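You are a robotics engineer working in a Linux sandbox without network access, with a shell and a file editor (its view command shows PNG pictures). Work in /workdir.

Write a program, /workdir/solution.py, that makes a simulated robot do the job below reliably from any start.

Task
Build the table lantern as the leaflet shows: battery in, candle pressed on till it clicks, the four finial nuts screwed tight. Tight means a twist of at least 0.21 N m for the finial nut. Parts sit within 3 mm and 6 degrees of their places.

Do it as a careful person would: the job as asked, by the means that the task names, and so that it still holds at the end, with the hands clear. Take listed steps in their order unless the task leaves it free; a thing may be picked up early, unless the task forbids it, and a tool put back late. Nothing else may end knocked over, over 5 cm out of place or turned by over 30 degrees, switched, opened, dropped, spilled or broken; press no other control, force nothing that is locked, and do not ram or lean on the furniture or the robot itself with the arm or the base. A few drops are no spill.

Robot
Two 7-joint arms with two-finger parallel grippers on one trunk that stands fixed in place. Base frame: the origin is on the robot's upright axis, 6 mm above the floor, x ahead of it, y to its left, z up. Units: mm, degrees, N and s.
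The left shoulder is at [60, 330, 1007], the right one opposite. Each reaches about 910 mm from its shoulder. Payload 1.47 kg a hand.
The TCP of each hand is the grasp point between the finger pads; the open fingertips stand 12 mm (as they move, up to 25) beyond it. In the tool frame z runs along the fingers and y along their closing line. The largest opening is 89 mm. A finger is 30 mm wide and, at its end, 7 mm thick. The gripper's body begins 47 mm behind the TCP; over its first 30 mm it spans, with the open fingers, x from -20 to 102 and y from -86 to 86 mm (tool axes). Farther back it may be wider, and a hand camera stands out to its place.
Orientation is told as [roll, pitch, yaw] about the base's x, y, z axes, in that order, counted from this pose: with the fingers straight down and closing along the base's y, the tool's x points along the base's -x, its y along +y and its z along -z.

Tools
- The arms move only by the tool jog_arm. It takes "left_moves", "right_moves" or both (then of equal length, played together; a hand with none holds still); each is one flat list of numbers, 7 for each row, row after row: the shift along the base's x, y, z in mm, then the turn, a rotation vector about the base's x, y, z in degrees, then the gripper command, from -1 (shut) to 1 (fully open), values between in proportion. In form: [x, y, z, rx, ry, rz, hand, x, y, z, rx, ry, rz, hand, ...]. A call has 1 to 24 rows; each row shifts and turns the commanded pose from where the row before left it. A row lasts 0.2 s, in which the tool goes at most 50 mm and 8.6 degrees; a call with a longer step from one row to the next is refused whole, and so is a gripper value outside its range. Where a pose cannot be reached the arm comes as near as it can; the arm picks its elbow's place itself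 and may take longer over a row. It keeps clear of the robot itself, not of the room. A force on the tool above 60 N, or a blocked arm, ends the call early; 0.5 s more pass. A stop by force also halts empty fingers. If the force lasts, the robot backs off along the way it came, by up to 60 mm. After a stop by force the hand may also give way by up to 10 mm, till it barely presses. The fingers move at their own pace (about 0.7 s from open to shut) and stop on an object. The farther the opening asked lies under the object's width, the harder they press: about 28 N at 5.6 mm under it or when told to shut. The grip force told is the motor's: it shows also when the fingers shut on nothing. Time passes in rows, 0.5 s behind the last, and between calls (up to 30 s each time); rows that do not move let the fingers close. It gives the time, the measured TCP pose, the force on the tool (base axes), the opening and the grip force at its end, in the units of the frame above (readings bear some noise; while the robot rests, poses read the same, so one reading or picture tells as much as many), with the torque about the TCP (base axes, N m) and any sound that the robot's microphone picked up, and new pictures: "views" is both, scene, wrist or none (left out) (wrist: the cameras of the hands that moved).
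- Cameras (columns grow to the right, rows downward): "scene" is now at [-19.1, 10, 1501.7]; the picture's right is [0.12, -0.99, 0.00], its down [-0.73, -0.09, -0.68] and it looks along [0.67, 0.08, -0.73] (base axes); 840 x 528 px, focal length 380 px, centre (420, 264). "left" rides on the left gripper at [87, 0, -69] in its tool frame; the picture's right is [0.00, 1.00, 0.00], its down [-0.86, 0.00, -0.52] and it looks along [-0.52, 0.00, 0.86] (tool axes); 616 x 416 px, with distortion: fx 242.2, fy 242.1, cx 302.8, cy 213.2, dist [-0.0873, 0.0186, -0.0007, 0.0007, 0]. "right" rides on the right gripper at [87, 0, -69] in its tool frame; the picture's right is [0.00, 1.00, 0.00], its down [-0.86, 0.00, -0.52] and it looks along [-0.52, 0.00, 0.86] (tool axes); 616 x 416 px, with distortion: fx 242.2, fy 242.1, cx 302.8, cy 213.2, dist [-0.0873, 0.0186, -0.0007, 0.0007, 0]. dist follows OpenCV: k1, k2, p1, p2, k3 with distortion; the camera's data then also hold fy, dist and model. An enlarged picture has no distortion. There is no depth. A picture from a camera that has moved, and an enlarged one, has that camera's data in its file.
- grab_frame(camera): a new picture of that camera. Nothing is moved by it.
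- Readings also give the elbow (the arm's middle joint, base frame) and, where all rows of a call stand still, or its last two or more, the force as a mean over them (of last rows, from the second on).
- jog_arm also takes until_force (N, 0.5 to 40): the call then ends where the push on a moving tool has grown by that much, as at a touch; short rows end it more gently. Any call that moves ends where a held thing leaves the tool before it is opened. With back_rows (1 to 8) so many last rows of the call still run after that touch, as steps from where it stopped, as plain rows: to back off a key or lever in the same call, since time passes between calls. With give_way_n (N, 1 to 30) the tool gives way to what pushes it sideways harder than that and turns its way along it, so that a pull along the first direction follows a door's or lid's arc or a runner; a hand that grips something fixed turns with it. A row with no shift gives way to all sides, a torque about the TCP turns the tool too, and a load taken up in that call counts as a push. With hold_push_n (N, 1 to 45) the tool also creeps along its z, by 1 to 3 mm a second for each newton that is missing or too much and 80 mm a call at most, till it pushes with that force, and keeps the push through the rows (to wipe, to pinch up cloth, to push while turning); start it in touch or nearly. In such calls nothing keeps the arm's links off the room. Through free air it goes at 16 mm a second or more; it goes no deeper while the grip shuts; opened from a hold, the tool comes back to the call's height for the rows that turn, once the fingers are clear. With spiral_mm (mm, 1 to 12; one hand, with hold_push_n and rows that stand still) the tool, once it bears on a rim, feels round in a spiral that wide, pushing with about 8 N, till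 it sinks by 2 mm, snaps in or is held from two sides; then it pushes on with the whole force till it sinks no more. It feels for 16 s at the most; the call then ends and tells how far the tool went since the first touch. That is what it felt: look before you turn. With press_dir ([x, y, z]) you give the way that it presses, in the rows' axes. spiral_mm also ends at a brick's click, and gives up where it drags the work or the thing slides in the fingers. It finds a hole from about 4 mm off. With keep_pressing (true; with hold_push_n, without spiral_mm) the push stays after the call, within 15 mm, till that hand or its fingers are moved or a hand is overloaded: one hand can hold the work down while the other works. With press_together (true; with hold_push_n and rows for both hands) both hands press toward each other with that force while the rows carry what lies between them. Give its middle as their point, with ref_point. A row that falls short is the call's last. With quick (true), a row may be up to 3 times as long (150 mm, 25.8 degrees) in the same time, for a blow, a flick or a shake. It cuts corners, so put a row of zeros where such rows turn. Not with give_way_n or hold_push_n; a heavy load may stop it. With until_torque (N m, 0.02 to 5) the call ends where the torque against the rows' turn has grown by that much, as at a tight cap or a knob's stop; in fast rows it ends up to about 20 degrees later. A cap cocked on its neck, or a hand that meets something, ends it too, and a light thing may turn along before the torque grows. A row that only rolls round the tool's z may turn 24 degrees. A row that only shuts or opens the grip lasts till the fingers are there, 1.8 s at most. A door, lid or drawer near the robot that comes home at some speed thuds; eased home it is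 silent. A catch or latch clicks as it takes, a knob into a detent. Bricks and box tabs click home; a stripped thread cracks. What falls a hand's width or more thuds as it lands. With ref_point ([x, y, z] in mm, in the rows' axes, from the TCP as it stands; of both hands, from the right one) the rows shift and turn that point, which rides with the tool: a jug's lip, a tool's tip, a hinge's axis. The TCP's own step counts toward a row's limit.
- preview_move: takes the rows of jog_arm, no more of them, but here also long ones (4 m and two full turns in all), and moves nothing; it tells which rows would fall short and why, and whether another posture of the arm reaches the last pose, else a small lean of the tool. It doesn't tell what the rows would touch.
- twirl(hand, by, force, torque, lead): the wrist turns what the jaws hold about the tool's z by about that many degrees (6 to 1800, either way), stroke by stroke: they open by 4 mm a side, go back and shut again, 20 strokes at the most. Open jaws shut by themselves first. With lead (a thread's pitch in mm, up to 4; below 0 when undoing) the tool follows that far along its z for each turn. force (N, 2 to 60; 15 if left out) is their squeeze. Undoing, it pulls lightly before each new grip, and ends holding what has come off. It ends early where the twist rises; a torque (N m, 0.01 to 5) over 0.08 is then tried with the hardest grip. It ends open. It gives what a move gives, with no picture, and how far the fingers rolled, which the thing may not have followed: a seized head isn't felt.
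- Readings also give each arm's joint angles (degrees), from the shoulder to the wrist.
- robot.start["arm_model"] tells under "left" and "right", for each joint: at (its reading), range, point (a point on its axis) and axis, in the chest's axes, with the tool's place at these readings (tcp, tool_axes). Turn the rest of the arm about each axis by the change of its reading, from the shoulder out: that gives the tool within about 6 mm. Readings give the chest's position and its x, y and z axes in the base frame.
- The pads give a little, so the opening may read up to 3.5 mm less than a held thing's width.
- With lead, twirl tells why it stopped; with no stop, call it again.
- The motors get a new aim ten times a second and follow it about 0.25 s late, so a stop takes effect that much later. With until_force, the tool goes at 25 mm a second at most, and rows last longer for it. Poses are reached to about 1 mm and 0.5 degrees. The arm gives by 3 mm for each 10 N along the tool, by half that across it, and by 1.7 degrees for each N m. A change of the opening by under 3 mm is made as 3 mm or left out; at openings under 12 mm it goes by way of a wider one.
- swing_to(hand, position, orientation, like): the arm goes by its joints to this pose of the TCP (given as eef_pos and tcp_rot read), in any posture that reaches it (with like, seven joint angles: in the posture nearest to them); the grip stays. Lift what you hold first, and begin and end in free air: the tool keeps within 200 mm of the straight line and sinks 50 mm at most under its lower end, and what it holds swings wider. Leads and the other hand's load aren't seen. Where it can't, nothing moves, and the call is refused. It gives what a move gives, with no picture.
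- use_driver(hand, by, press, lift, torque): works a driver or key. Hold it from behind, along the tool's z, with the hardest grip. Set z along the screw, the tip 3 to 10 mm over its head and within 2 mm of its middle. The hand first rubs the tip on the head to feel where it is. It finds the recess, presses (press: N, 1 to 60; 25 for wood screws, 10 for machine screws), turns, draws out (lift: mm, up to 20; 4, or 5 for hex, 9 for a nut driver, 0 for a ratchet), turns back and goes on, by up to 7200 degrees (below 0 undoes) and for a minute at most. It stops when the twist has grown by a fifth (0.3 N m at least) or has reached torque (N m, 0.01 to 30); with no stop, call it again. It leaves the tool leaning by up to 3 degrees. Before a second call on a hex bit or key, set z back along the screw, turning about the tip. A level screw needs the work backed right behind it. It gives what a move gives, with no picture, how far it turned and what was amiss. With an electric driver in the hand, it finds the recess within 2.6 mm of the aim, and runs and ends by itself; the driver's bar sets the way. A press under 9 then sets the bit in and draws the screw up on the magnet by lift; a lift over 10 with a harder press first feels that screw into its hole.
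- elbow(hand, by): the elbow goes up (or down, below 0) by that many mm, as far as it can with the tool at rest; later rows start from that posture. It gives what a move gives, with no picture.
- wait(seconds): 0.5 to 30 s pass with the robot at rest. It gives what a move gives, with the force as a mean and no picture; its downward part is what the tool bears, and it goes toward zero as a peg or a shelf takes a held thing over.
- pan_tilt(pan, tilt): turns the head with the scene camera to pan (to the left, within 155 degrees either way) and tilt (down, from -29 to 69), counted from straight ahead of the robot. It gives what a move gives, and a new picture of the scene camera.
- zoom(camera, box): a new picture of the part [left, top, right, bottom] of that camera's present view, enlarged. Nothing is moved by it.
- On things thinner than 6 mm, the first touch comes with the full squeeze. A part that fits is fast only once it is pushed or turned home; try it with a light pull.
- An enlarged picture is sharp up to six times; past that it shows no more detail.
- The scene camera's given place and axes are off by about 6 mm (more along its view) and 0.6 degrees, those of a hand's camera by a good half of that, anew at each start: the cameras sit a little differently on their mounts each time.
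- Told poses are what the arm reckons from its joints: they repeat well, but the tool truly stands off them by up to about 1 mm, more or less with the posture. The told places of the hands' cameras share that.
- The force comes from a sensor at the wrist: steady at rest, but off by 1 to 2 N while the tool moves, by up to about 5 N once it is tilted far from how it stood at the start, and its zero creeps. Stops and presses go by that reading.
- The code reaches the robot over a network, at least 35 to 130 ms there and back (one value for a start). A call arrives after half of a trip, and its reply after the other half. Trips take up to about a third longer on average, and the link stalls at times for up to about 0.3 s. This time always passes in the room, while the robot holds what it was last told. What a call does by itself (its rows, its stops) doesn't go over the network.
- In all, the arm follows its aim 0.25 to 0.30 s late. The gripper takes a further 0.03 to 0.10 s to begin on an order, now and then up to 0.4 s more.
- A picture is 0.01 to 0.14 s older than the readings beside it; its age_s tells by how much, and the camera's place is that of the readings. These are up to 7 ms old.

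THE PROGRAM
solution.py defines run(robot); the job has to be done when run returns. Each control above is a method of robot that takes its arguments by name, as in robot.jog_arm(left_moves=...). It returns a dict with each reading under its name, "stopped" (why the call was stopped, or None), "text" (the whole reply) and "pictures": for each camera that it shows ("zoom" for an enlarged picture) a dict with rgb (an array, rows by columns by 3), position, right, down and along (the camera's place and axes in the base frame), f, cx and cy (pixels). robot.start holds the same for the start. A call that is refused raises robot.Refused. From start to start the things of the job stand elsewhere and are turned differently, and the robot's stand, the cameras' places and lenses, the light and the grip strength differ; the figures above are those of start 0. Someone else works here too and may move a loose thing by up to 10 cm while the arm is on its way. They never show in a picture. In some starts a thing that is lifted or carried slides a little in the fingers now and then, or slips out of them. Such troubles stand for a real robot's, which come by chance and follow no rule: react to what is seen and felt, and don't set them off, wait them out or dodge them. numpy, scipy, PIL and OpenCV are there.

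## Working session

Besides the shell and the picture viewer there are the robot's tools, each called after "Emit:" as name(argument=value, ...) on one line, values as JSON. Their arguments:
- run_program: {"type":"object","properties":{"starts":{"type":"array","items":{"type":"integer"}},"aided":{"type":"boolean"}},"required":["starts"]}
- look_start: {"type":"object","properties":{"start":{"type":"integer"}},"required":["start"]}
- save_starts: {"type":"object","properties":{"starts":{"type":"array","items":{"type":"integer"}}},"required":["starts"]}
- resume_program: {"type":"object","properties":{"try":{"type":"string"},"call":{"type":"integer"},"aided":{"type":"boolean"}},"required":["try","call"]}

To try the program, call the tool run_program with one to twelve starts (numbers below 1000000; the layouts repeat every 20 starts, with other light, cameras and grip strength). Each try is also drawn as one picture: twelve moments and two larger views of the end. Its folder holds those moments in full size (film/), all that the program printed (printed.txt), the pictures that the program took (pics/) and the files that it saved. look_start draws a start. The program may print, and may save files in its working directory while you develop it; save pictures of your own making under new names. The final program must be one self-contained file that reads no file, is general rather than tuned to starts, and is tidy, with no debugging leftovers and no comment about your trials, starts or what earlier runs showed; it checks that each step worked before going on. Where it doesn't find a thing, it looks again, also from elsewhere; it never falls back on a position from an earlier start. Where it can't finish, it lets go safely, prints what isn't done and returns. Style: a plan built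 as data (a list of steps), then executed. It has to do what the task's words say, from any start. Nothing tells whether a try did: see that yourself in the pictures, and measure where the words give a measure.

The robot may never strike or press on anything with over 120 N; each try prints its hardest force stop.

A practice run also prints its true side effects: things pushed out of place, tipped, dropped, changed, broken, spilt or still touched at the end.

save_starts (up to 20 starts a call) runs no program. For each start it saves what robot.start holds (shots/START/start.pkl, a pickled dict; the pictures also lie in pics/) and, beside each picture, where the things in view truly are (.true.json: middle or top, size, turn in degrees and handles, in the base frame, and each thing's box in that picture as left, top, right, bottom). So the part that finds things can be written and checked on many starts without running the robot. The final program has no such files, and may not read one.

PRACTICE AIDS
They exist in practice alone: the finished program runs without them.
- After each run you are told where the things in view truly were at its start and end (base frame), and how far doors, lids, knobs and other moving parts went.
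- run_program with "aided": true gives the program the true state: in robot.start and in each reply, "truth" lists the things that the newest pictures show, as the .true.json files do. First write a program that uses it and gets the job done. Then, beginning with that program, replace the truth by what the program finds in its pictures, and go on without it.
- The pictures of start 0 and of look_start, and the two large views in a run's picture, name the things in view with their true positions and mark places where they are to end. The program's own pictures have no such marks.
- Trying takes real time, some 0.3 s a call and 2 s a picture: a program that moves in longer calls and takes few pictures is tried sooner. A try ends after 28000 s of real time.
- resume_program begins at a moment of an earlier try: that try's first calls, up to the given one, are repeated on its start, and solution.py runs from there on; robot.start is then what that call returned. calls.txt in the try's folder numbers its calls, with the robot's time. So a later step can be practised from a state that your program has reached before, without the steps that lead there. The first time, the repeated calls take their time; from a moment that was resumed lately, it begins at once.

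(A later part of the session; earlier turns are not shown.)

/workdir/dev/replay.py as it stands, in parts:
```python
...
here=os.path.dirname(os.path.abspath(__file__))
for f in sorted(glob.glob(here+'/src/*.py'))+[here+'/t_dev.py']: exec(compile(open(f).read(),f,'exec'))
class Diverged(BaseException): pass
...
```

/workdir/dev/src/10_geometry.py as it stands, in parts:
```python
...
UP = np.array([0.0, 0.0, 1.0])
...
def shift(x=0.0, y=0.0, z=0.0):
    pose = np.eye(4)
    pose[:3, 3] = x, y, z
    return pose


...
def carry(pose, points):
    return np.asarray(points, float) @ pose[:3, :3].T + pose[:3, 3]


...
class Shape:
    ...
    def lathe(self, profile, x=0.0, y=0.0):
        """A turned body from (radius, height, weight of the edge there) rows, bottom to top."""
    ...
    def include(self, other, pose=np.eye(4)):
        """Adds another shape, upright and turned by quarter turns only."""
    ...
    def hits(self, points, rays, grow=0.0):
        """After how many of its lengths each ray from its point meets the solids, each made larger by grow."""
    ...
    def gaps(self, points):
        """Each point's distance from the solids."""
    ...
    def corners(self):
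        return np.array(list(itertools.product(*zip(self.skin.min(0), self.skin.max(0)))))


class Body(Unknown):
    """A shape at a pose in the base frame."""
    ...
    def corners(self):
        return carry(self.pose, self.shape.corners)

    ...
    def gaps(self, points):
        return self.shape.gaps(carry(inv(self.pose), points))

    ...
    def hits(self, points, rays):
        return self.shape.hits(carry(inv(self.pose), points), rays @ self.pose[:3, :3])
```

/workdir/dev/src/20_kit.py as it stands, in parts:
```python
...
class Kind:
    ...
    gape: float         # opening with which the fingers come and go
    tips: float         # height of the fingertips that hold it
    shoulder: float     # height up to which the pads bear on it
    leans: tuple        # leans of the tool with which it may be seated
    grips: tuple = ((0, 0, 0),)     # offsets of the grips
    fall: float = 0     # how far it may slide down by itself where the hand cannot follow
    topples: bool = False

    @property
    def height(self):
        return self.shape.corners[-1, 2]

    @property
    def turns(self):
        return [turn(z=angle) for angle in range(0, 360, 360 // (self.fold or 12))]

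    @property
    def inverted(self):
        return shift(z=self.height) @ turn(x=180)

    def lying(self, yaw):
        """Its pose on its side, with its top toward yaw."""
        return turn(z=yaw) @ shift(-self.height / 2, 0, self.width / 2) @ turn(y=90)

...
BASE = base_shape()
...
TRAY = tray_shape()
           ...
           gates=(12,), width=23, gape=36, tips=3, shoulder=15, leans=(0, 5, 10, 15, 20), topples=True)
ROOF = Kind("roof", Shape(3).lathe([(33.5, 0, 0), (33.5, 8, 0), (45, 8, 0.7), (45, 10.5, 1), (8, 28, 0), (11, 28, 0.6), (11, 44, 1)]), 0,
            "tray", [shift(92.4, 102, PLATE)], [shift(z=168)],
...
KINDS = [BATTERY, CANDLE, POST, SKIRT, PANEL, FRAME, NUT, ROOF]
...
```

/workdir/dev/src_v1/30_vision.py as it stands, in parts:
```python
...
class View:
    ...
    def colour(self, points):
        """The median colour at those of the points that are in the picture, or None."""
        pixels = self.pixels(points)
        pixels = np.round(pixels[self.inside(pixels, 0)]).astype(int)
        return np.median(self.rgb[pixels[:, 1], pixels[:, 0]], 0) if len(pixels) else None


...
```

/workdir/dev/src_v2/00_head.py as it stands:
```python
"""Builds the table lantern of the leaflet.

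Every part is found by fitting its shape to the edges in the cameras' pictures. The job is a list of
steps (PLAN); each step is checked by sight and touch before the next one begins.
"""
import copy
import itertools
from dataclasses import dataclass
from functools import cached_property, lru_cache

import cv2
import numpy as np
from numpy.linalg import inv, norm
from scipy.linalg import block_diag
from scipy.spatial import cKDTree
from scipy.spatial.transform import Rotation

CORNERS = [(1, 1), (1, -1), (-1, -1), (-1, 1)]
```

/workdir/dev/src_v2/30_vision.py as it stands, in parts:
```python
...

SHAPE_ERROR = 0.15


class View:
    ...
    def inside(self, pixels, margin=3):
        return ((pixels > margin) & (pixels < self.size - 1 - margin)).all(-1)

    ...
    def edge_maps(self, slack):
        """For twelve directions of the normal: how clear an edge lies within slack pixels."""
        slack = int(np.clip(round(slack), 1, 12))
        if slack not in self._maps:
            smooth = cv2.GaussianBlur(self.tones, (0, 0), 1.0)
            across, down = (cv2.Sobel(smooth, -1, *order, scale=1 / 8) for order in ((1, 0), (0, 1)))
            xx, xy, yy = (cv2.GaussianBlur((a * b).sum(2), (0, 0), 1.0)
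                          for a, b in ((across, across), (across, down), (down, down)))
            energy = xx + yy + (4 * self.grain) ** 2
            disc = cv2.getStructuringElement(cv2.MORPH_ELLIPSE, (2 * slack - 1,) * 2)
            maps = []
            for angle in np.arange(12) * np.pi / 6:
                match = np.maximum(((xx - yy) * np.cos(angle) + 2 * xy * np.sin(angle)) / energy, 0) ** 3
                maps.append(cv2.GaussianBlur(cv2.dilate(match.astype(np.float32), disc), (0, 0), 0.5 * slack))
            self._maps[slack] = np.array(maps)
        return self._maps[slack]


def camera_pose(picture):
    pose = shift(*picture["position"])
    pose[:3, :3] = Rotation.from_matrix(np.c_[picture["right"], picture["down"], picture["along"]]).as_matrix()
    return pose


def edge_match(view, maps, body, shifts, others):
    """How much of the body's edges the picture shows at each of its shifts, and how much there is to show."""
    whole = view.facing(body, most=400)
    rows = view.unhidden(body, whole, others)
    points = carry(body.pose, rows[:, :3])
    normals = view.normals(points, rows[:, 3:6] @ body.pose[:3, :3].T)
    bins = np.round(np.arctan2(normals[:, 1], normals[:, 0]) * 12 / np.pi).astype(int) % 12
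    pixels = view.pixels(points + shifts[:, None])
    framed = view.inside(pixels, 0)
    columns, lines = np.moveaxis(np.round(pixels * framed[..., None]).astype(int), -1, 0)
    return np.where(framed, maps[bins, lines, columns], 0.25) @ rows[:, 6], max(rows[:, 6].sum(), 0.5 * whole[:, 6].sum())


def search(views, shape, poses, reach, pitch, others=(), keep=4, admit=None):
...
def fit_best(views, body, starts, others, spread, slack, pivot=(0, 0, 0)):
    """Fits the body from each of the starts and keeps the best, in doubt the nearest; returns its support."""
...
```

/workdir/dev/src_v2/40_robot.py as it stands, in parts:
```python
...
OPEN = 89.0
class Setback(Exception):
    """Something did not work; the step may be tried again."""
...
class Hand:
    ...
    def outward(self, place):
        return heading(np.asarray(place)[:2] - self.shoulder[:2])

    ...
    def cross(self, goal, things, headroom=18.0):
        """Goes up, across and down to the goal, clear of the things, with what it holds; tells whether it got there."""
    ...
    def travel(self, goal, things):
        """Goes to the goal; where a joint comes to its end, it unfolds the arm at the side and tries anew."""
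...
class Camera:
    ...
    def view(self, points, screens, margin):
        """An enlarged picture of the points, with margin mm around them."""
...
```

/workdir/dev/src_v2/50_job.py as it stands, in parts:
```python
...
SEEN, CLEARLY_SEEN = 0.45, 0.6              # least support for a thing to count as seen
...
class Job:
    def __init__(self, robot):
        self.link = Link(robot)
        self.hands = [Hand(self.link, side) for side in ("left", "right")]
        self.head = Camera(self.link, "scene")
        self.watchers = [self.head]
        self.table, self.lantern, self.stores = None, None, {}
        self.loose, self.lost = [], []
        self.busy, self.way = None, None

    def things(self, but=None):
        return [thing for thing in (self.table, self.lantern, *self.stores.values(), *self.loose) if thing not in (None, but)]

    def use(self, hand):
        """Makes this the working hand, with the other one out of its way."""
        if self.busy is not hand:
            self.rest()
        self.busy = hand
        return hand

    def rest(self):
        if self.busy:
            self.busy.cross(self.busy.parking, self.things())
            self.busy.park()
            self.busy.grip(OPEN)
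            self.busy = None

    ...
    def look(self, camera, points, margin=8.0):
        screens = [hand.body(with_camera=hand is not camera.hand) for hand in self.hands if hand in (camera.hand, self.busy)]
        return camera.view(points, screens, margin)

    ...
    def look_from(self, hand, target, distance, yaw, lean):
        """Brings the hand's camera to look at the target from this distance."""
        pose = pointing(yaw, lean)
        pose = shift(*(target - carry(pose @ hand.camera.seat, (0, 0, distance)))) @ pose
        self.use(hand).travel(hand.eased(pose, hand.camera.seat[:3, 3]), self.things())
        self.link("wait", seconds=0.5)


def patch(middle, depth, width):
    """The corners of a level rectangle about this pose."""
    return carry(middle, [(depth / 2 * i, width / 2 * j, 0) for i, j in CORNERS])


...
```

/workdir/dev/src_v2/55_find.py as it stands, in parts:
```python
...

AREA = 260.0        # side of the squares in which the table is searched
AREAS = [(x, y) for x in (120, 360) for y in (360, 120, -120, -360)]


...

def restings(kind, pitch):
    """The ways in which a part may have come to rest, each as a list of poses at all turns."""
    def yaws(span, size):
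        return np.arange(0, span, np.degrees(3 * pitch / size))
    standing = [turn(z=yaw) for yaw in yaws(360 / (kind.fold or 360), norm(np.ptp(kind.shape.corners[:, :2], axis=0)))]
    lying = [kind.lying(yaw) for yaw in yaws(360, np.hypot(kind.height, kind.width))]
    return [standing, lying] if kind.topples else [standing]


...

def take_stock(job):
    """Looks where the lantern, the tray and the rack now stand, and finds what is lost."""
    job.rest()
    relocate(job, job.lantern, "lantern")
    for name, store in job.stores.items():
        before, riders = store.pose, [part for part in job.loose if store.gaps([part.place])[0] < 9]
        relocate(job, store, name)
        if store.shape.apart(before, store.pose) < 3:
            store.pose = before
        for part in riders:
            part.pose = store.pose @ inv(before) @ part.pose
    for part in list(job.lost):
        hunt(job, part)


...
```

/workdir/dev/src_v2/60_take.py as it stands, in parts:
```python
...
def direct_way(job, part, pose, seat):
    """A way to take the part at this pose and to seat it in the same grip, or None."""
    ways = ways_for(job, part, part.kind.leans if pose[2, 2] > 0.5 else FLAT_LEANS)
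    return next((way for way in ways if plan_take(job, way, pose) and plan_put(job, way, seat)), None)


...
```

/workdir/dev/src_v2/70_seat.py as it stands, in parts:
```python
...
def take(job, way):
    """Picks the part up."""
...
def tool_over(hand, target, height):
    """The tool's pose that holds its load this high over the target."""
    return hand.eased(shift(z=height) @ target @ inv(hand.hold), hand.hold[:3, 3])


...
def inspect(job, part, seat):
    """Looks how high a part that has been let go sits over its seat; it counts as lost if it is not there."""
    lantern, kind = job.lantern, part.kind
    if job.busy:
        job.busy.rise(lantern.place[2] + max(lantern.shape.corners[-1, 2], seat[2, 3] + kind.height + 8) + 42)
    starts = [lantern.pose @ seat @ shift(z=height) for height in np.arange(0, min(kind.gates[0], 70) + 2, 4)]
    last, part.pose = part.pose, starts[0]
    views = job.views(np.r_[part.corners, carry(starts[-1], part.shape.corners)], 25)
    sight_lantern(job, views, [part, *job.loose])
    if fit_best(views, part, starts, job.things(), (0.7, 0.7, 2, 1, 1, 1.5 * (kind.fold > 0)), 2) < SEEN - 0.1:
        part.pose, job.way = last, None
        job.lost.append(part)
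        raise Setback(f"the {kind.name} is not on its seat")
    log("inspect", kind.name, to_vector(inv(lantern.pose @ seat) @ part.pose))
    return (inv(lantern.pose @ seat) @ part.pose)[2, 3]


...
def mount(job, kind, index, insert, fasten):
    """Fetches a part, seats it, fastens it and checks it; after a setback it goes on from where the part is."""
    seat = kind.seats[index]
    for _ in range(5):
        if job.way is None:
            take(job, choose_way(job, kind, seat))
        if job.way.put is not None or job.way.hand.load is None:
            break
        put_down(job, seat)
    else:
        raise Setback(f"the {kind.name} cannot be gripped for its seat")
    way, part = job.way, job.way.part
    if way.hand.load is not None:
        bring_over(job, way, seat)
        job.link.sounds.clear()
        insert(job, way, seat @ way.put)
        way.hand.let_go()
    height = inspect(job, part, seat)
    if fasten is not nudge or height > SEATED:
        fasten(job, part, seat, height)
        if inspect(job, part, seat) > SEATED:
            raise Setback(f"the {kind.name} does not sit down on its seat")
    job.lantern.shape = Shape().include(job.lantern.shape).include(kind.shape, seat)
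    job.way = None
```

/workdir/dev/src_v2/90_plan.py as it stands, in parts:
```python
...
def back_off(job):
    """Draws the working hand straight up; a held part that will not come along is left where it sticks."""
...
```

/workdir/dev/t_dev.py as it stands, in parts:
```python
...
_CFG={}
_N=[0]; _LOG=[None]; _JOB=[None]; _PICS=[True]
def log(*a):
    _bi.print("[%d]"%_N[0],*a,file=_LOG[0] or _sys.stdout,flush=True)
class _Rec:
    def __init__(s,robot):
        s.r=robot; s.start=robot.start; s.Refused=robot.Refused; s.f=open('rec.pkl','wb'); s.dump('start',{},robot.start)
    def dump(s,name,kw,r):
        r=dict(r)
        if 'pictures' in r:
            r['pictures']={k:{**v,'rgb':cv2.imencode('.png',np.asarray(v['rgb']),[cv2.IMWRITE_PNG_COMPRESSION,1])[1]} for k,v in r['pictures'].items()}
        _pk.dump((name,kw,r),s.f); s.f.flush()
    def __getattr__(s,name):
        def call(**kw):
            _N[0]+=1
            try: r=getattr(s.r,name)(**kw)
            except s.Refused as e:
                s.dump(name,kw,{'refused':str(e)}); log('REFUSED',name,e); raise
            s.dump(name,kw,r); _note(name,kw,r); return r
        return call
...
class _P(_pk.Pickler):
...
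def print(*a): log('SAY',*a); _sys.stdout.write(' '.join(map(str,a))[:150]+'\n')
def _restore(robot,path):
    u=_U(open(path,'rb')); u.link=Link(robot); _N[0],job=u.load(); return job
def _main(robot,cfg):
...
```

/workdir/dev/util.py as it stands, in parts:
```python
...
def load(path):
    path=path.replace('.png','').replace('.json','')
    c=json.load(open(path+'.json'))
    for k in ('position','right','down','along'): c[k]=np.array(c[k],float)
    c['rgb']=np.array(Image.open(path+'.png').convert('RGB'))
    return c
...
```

View /tmp/m.png

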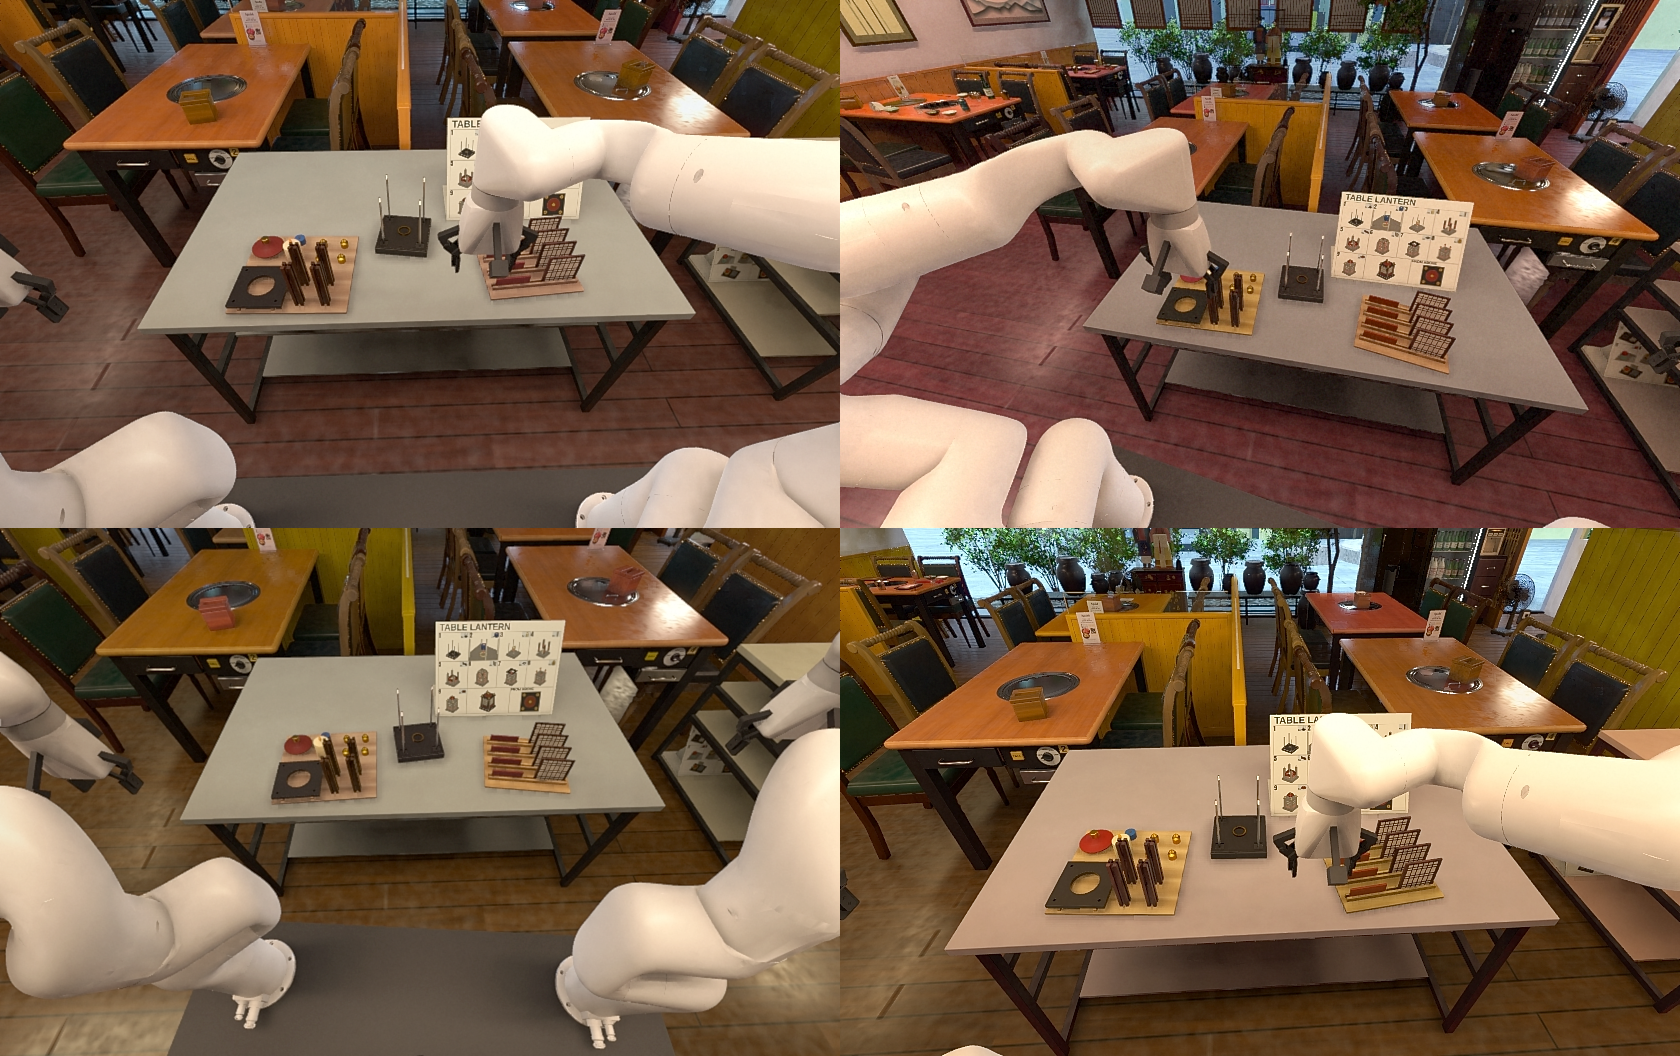

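```bash
cd /workdir/dev && python3 - <<'E'
import re
p='src/00_head.py'; s=open(p).read()
s=s.replace("from scipy.linalg import block_diag\n","from scipy.linalg import block_diag\nfrom scipy.ndimage import gaussian_filter, map_coordinates\n"); open(p,'w').write(s)

p='src/30_vision.py'; s=open(p).read()
s=s.replace('''SHAPE_ERROR = 0.15
''','''SHAPE_ERROR = 0.15
TINTS = np.array([[1, 1, 1], [1.5, 0, -1.5], [-1, 2, -1]]).T / 3    # brightness, red against blue, green against both
''')
s=s.replace('''        return self._maps[slack]
''','''        return self._maps[slack]

    def strangeness(self, points, things):
        """How unlike the known face behind it the picture looks at each point, from 0 to 1; nan where it cannot tell."""
        tints = cv2.resize(self.tones, None, fx=0.5, fy=0.5, interpolation=cv2.INTER_AREA) @ TINTS
        lines, columns = np.indices(tints.shape[:2])
        rays = np.dstack([(np.dstack([columns, lines]) * 2 + 0.5 - self.centre) / self.focal, np.ones(lines.shape)]) @ self.pose[:3, :3].T
        depths = np.array([thing.hits(self.pose[:3, 3], rays.reshape(-1, 3)).reshape(lines.shape) for thing in [*things, *self.screens]])
        depth = np.nan_to_num(depths.min(0), posinf=0)
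        faces = 3 * depths.argmin(0) + np.abs(np.cross(*np.gradient(rays * depth[..., None], axis=(0, 1)))).argmax(-1)
        oddness = np.full(lines.shape, 9.0)
        for face in np.unique(faces[depth > 0]):
            mask = (faces == face) & (depth > 0)
            near = cv2.dilate(mask.astype(np.uint8), np.ones((3, 3))) > 0
            usual = np.median(tints[mask], axis=0)
            spread = 1.5 * np.median(np.abs(tints[mask] - usual), axis=0) + (0.05, 0.012, 0.008)
            oddness[near] = np.minimum(oddness[near], norm((tints[near] - usual) / spread, axis=1))
        pixels = self.pixels(points)
        columns, lines = (pixels * self.inside(pixels)[:, None] / 2 + 0.25).astype(int).T
        seen = self.inside(pixels) & (carry(inv(self.pose), points)[:, 2] < depth[lines, columns] + 2)
        return np.where(seen, np.clip(oddness[lines, columns] / 3 - 0.6, 0, 1), np.nan)
''')
s+='''

def strange_room(views, things, corner, size, cell):
    """For each cell of a room: how well the views agree that something unknown is in it."""
    cells = np.moveaxis(np.indices(np.round(size / cell).astype(int)), 0, -1)
    votes = np.array([view.strangeness(corner + cell * cells.reshape(-1, 3), things) for view in views])
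    count = np.isfinite(votes).sum(0)
    room = np.nansum(votes, 0) / (count + 0.5) + np.nan_to_num(votes, nan=1).min(0) * (count > 1)
    return room.reshape(cells.shape[:3]) / 2


def fill_room(room, corner, cell, shape, keep=12):
    """The poses at which the shape best fills out something in the room, found by random descent from many tries."""
    dice, count, middle = np.random.default_rng(0), 2000, shape.corners.mean(0)
    skin = dice.choice(shape.skin, 60, replace=False) - middle
    half = shape.corners[-1] - middle
    probes = np.r_[skin * (1 - 1.5 / half), skin * (1 + 9 / half)] / cell
    weights = np.repeat([1, -0.5], len(skin)) / len(skin)
    chances = (room ** 4 / (gaussian_filter(room ** 4, 5) + 0.02)).ravel() + 1e-12
    places = np.transpose(np.unravel_index(dice.choice(room.size, count, p=chances / chances.sum()), room.shape)) * 1.0
    turns = Rotation.from_euler("xyz", np.c_[90 * dice.integers(4, size=(count, 2)), dice.uniform(0, 360, count)], degrees=True).as_matrix()
    for stride, blur in ((4, 2.0), (2, 1.3), (1, 0.7), (0.4, 0.5)):
        blurred, scores = gaussian_filter(room, blur), np.full(len(places), -1.0)
        for _ in range(30):
            moves = dice.normal(0, stride, (2, len(places), 3)) * dice.integers(2, size=(2, len(places), 3))
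            new_places, new_turns = places + moves[0], Rotation.from_rotvec(moves[1] * cell / norm(half)).as_matrix() @ turns
            spots = (new_turns @ probes.T + new_places[..., None]).transpose(1, 0, 2)
            new_scores = map_coordinates(blurred, spots, order=0) @ weights
            better = new_scores > scores
            places[better], turns[better], scores[better] = new_places[better], new_turns[better], new_scores[better]
        order = np.argsort(-scores)[:len(scores) // 2]
        places, turns, scores = places[order], turns[order], scores[order]
    found = []
    for place, rotation, score in zip(places, turns, scores):
        pose = np.r_[np.c_[rotation, corner + cell * place - rotation @ middle], [[0, 0, 0, 1]]]
        if len(found) < keep and score > 0.2 and all(Body(shape, other).gaps(carry(pose, skin + middle)).max() > 4 for other in found):
            found.append(pose)
            log("guess", round(score, 2), carry(pose, middle), pose[2, :3])
    return found
'''
open(p,'w').write(s)

p='src/55_find.py'; s=open(p).read()
a=s.index('def restings'); b=s.index('def take_stock')
s=s[:a]+'''def search_area(job, part, area):
    """Looks for the part about this place, from afar and from above; tells whether it is there."""
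    corner = area - ROOM * (0.5, 0.5, 0)
    points = np.r_[patch(shift(*area), 300, 300), patch(shift(*area + 60 * UP), 300, 300)]
    hand = min(job.hands, key=lambda hand: norm(area - hand.shoulder))
    job.rest()
    views = job.views(points, 0)
    for roll, lean in ((-70, 10), (0, 25)):
        job.look_from(hand, area + 20 * UP, 380, hand.outward(area) + roll * np.sign(hand.shoulder[1]), lean)
        views.append(job.look(hand.camera, points, 0))
    guesses = fill_room(strange_room(views, job.pieces(), corner, ROOM, CELL), corner, CELL, part.shape)
    trials = [Body(part.shape, pose) for pose in guesses]
    trials.sort(key=lambda trial: -fit_best(views, trial, [trial.pose], job.things(), part.kind.tumbled, 5))
    for trial in trials[:3]:
        rivals = [other.pose for other in trials if norm(other.middle - trial.middle) < 15]
        if fit_best(job.views(trial.corners), trial, rivals, job.things(), part.kind.tumbled, 3) > CLEARLY_SEEN:
            part.pose = trial.pose
            return True
    return False


def hunt(job, part):
    """Searches the table for a lost part, beginning where it was last."""
    last = np.r_[part.place[:2], job.table.place[2]]
    areas = sorted(carry(job.table.pose, AREAS), key=lambda area: norm(area - last))
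    if not any(search_area(job, part, area) for area in [last, *areas]):
        raise Setback(f"the {part.kind.name} was not found")
    job.lost.remove(part)
    job.loose.append(part)


'''+s[b:]
s=s.replace('''AREA = 260.0        # side of the squares in which the table is searched
AREAS = [(x, y) for x in (120, 360) for y in (360, 120, -120, -360)]
''','''ROOM = np.array([390.0, 390.0, 240.0])      # the table is searched in rooms of this size
CELL = 3.0
AREAS = [(x, y, 0) for x in (110, 310) for y in (500, 250, 0, -250, -500)]
''')
open(p,'w').write(s)

p='src/20_kit.py'; s=open(p).read()
s=s.replace('''    @property
    def inverted(self):''','''    @property
    def tumbled(self):
        """How far its pose may be off after a fall."""
        swing = np.degrees(5 / norm(np.ptp(self.shape.corners, axis=0) / 2))
        return 5, 5, 5, swing, swing, 10 * (self.fold > 0)

    @property
    def inverted(self):''')
s=s.replace("lathe([(33.5, 0, 0), (33.5, 8, 0)","lathe([(33.5, 0, 0.5), (33.5, 8, 0)")
open(p,'w').write(s)

p='src/50_job.py'; s=open(p).read()
s=s.replace("self.loose, self.lost = [], []","self.loose, self.lost, self.seated = [], [], []")
s=s.replace('''    def use(self, hand):''','''    def pieces(self):
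        """The things with the lantern taken apart, so that each is of one colour."""
        seated = [Body(kind.shape, self.lantern.pose @ seat) for kind, seat in self.seated]
        return [*self.things(self.lantern), Body(BASE, self.lantern.pose), *seated]

    def use(self, hand):''')
open(p,'w').write(s)
p='src/70_seat.py'; s=open(p).read()
s=s.replace('''include(kind.shape, seat)
    job.way = None''','''include(kind.shape, seat)
    job.seated.append((kind, seat))
    job.way = None''')
s=s.replace("2) < SEEN - 0.1:","2) < CLEARLY_SEEN - 0.02:")
open(p,'w').write(s)

p='t_dev.py'; s=open(p).read()
s=s.replace('''            _N[0]+=1
            try: r=''','''            if name=='jog_arm' and _DROP[0] is not None and _JOB[0].busy and _JOB[0].busy.load is not None and _carrying[0]:
                key=_JOB[0].busy.side+'_moves'; m=np.reshape(kw[key],(-1,7)).copy(); k=int(_DROP[0]*len(m)); _DROP[0]=None
                log('INJECT drop at row',k,'of',len(m)); m=m[:k+3]; m[k:,6]=2*(_JOB[0].busy.opening+8)/OPEN-1
                call(**{key:m.ravel().tolist()}); return call(**{key:[0,0,0,0,0,0,-1]})
            _N[0]+=1
            try: r=''')
s=s.replace('''class _Rec:''','''_DROP=[None]; _carrying=[False]; _cross=Hand.cross
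def _cross2(s,*a,**k):
    _carrying[0]=True
    try: return _cross(s,*a,**k)
    finally: _carrying[0]=False
Hand.cross=_cross2
def _truth(job,part):
    key={'battery':'battery','candle':'candle','post':'post','skirt board':'skirt','lattice panel':'lattice','top frame':'frame','finial nut':'nut','roof':'roof'}[part.kind.name]
    T=[t for t in job.link.reading.get('truth') or [] if key in t['name']]
    if T: t=min(T,key=lambda t:norm(t['centre']-part.middle)); return 'TRUTH miss %s yaw %s tilt %s'%((part.middle-t['centre']).round(1),t.get('yaw'),t.get('tilt'))
    return ''
class _Rec:''')
s=s.replace("job=u.load(); return job","job=u.load(); _mend(job); return job")
s=s.replace('''def _restore(robot,path):''','''def _mend(job):
    if not hasattr(job,'seated'):
        job.stores['tray'].shape=TRAY; job.seated=[(k,seat) for k in KINDS for seat in k.seats[:len(k.seats)-sum(p.kind is k for p in job.loose)]]
    for p in job.loose+job.lost: p.shape=p.kind.shape
def _restore(robot,path):''')
open(p,'w').write(s)
E
cat > c_drops.py <<'E'
def _drops(kinds):
    def go(job):
        dice=np.random.default_rng(int(abs(job.lantern.place.sum())*1000)+_CFG.get('seed',0)); n=0
        for kind in kinds:
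            for part,seat in zip([p for p in job.loose if p.kind is kind],kind.seats):
                try:
                    way=direct_way(job,part,part.straightened,seat)
                    if way is None: continue
                    take(job,way); _DROP[0]=dice.uniform(0.05,1)
                    clear=job.lantern.shape.corners[-1,2]+20-seat[2,3]
                    try: way.hand.travel(tool_over(way.hand,job.lantern.pose@seat@way.put,clear),job.things())
                    except Setback as e: log('SAY',e)
                    job.way=None; job.lost=[part]; start=part.middle; back_off(job)
                    n+=1
                    with open('state_%02d.pkl'%(30+n),'wb') as f: _P(f).dump((_N[0],job))
                    log('STEP',30+n,'hunt')
                    take_stock(job)
                    log('FOUND',30+n,kind.name,'from',start.round(),'at',(part.middle-job.table.place[2]*UP).round(1),'up',part.pose[2,:3],_truth(job,part))
                    with open('state_%02d.pkl'%(60+n),'wb') as f: _P(f).dump((_N[0],job))
                    log('STEP',60+n,'found')
                except Setback as e:
                    log('MISSED',30+n,kind.name,e); job.lost=[]; job.way=None; back_off(job)
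        job.rest()
    return go
E
echo "_CFG.update(until=3,post=_drops([BATTERY,CANDLE,POST,SKIRT]))" > c.py; python3 build.py t_dev.py c_drops.py c.py
```

```text
built 2041 lines
```

Emit:
run_program(starts=[0,1], aided=true)

```text
start 0: the program ran to its end; ended at 990 s after 727 calls; force stops 0; side effects: lantern post1 on the floor; lantern post2 on the floor; picture: runs/038_start0/film.png
truly, at the start (base frame, mm): lantern base middle [764.0, 26.0, 828.0], turned -81.0 degrees; lantern battery middle [758.0, 348.0, 754.0], turned -75.0 degrees; grooved post middle [620.0, 265.0, 814.0], turned -75.0 degrees; skirt board middle [600.0, -175.0, 762.0], turned -80.0 degrees; lattice panel middle [621.0, -297.0, 793.0], turned -80.0 degrees; grooved post middle [637.0, 203.0, 814.0], turned -75.0 degrees; skirt board middle [649.0, -167.0, 762.0], turned -80.0 degrees; lattice panel middle [670.0, -289.0, 793.0], turned -80.0 degrees; grooved post middle [557.0, 249.0, 814.0], turned -75.0 degrees; skirt board middle [698.0, -158.0, 762.0], turned -80.0 degrees; lattice panel middle [719.0, -280.0, 793.0], turned -80.0 degrees; grooved post middle [574.0, 186.0, 814.0], turned -75.0 degrees; skirt board middle [748.0, -150.0, 762.0], turned -80.0 degrees; lattice panel middle [769.0, -272.0, 793.0], turned -80.0 degrees; top frame middle [573.0, 365.0, 757.0], turned -75.0 degrees; lantern roof middle [712.0, 426.0, 766.0], turned -75.0 degrees
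truly, at the end (base frame, mm): lantern base middle [575.0, 14.0, 828.0], turned -88.0 degrees; lantern battery middle [754.0, 344.0, 754.0], turned -76.0 degrees; grooved post middle [620.0, 266.0, 814.0], turned -65.0 degrees; skirt board middle [703.0, -7.0, 736.0], turned 18.0 degrees; lattice panel middle [621.0, -297.0, 793.0], turned -80.0 degrees; grooved post middle [572.0, 263.0, 5.0], turned 170.0 degrees; skirt board middle [671.0, -161.0, 753.0], turned -80.0 degrees; lattice panel middle [670.0, -289.0, 793.0], turned -80.0 degrees; grooved post middle [204.0, 429.0, 5.0], turned 166.0 degrees; skirt board middle [586.0, -80.0, 736.0], turned -176.0 degrees; lattice panel middle [719.0, -280.0, 793.0], turned -80.0 degrees; grooved post middle [573.0, 186.0, 814.0], turned -71.0 degrees; skirt board middle [648.0, -76.0, 740.0], turned 5.0 degrees; lattice panel middle [768.0, -272.0, 793.0], turned -80.0 degrees; top frame middle [575.0, 365.0, 757.0], turned -76.0 degrees; lantern roof middle [712.0, 426.0, 766.0], turned -75.0 degrees
The lantern is built.

start 1: the program ran to its end; ended at 1002 s after 756 calls; force stops 0; side effects: none; picture: runs/038_start1/film.png
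truly, at the start (base frame, mm): lantern base middle [793.0, 23.0, 842.0], turned -98.0 degrees; lantern battery middle [773.0, 326.0, 769.0], turned -91.0 degrees; grooved post middle [617.0, 284.0, 828.0], turned -91.0 degrees; skirt board middle [593.0, -259.0, 776.0], turned -85.0 degrees; lattice panel middle [604.0, -383.0, 808.0], turned -85.0 degrees; grooved post middle [616.0, 219.0, 828.0], turned -91.0 degrees; skirt board middle [643.0, -254.0, 776.0], turned -85.0 degrees; lattice panel middle [654.0, -378.0, 808.0], turned -85.0 degrees; grooved post middle [552.0, 285.0, 828.0], turned -91.0 degrees; skirt board middle [693.0, -250.0, 776.0], turned -85.0 degrees; lattice panel middle [704.0, -373.0, 808.0], turned -85.0 degrees; grooved post middle [551.0, 220.0, 828.0], turned -91.0 degrees; skirt board middle [742.0, -245.0, 776.0], turned -85.0 degrees; lattice panel middle [754.0, -369.0, 808.0], turned -85.0 degrees; top frame middle [599.0, 392.0, 771.0], turned -91.0 degrees; lantern roof middle [749.0, 414.0, 780.0], turned -91.0 degrees
truly, at the end (base frame, mm): lantern base middle [549.0, -67.0, 842.0], turned -102.0 degrees; lantern battery middle [646.0, 134.0, 763.0], turned 175.0 degrees; grooved post middle [559.0, 299.0, 781.0], turned -134.0 degrees; skirt board middle [581.0, -178.0, 751.0], turned 4.0 degrees; lattice panel middle [604.0, -383.0, 808.0], turned -84.0 degrees; grooved post middle [615.0, 219.0, 828.0], turned -85.0 degrees; skirt board middle [505.0, -199.0, 751.0], turned -59.0 degrees; lattice panel middle [653.0, -378.0, 808.0], turned -84.0 degrees; grooved post middle [595.0, -48.0, 789.0], turned -170.0 degrees; skirt board middle [668.0, -117.0, 751.0], turned -114.0 degrees; lattice panel middle [703.0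, -373.0, 808.0], turned -84.0 degrees; grooved post middle [583.0, 97.0, 759.0], turned -146.0 degrees; skirt board middle [493.0, -58.0, 781.0], turned -104.0 degrees; lattice panel middle [753.0, -369.0, 808.0], turned -85.0 degrees; top frame middle [599.0, 393.0, 771.0], turned -91.0 degrees; lantern roof middle [749.0, 414.0, 780.0], turned -91.0 degrees
The lantern is built.
```

```bash
cd /workdir/dev; for r in ../runs/038*; do echo $r; grep -E "INJECT|FOUND|MISSED|Traceback|Error" $r/log.txt | sed 's/  */ /g' | cut -c1-220; done
```

```text
../runs/038_start0
[156] INJECT drop at row 5 of 16
[190] FOUND 31 battery from [707. 257. 949.] at [753.7 344. 19.4] up [-0. -0.01 -1. ] TRUTH miss [-0.3 -0. -1.7] yaw -76.0 tilt 0
[200] INJECT drop at row 12 of 15
[234] FOUND 32 candle from [575. 13. 980.] at [602.2 81.5 67.6] up [-0. 0. 1.] 
[244] INJECT drop at row 4 of 13
[278] FOUND 33 post from [ 587. 131. 1009.] at [573.6 186.1 79.7] up [ 0. -0. -1.] TRUTH miss [ 0.6 0.1 -1.5] yaw -71.0 tilt 0
[288] INJECT drop at row 7 of 12
[387] MISSED 34 post the left hand does not get to its place
[399] INJECT drop at row 9 of 14
[486] MISSED 35 post the left hand does not get to its place
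[497] INJECT drop at row 4 of 13
[535] FOUND 36 post from [ 595. 216. 1009.] at [620.6 265.4 79.7] up [-0. -0. -1.] TRUTH miss [ 0.6 -0.6 -1.5] yaw -65.0 tilt 0
[550] INJECT drop at row 11 of 12
[585] FOUND 37 skirt board from [628. 17. 959.] at [703.5 -6.8 1.7] up [0. 1. 0.02] TRUTH miss [ 0.5 0.2 -1.4] yaw 18.0 tilt 90
[600] INJECT drop at row 2 of 24
[634] FOUND 38 skirt board from [ 649. -166. 957.] at [ 673.4 -160.8 16.7] up [ 0. -0.98 0.21] TRUTH miss [ 1.4 0.2 -3.4] yaw -80.0 tilt 112
[644] INJECT drop at row 14 of 20
[678] FOUND 39 skirt board from [599. -64. 957.] at [586.9 -80.4 -0.1] up [-0. -1. 0.01] TRUTH miss [-0.1 -0.4 -3.2] yaw -176.0 tilt 90
[690] INJECT drop at row 19 of 24
[724] FOUND 40 skirt board from [642. -81. 957.] at [648.6 -76.6 4.7] up [ 0.08 -1. 0.04] TRUTH miss [ 0.6 -0.6 -2.5] yaw 5.0 tilt 90
../runs/038_start1
[156] INJECT drop at row 11 of 16
[190] FOUND 31 battery from [614. 71. 964.] at [645.3 135.1 14.9] up [-1. 0.04 -0.03] TRUTH miss [-0.7 1.1 -1.2] yaw 175.0 tilt 91
[200] INJECT drop at row 0 of 15
[338] MISSED 32 candle the left hand was stopped on its way: stopped in row 18 (left hand): the arm was blocked (forearm on something outside); the commanded pose is now the measured one
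[351] INJECT drop at row 12 of 14
[397] FOUND 33 post from [ 636. -36. 1025.] at [580.6 87.5 11.3] up [1. 0. 0.] TRUTH miss [-0.4 -0.5 -0.8] yaw -154.0 tilt 90
[410] INJECT drop at row 13 of 15
[448] FOUND 34 post from [ 610. -27. 1025.] at [595.1 -48.8 41.2] up [-0. -1. 0.] TRUTH miss [ 0.1 -0.8 -0.9] yaw -170.0 tilt 90
[464] INJECT drop at row 5 of 15
[502] FOUND 35 post from [ 576. 121. 1023.] at [614.5 219.4 79.8] up [ 0. -0. -1.] TRUTH miss [-0.5 0.4 -1.3] yaw -90.0 tilt 0
[515] INJECT drop at row 6 of 14
[553] FOUND 36 post from [ 568. 155. 1023.] at [559.8 298.8 32.6] up [-0.97 0.21 -0.15] TRUTH miss [ 0.8 -0.2 -1.5] yaw -134.0 tilt 82
[565] INJECT drop at row 14 of 24
[603] FOUND 37 skirt board from [ 588. -151. 971.] at [ 581.2 -179.5 1.8] up [-0.01 1. -0.03] TRUTH miss [ 0.2 -0.5 -2.3] yaw 5.0 tilt 90
[616] INJECT drop at row 7 of 23
[654] FOUND 38 skirt board from [ 617. -193. 972.] at [ 504.4 -199.4 1. ] up [ 0. -1. -0.02] TRUTH miss [-0.6 -0.4 -3.1] yaw -59.0 tilt 90
[667] INJECT drop at row 13 of 22
[701] FOUND 39 skirt board from [ 590. -168. 970.] at [ 667.5 -117.1 1.9] up [-0. -1. -0.01] TRUTH miss [-0.5 -0.1 -2.2] yaw -114.0 tilt 90
[714] INJECT drop at row 13 of 14
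[753] FOUND 40 skirt board from [497. -57. 973.] at [493.2 -58.8 30.8] up [-0. 1. 0.01] TRUTH miss [ 0.2 -0.8 -3.3] yaw -104.0 tilt 90
```

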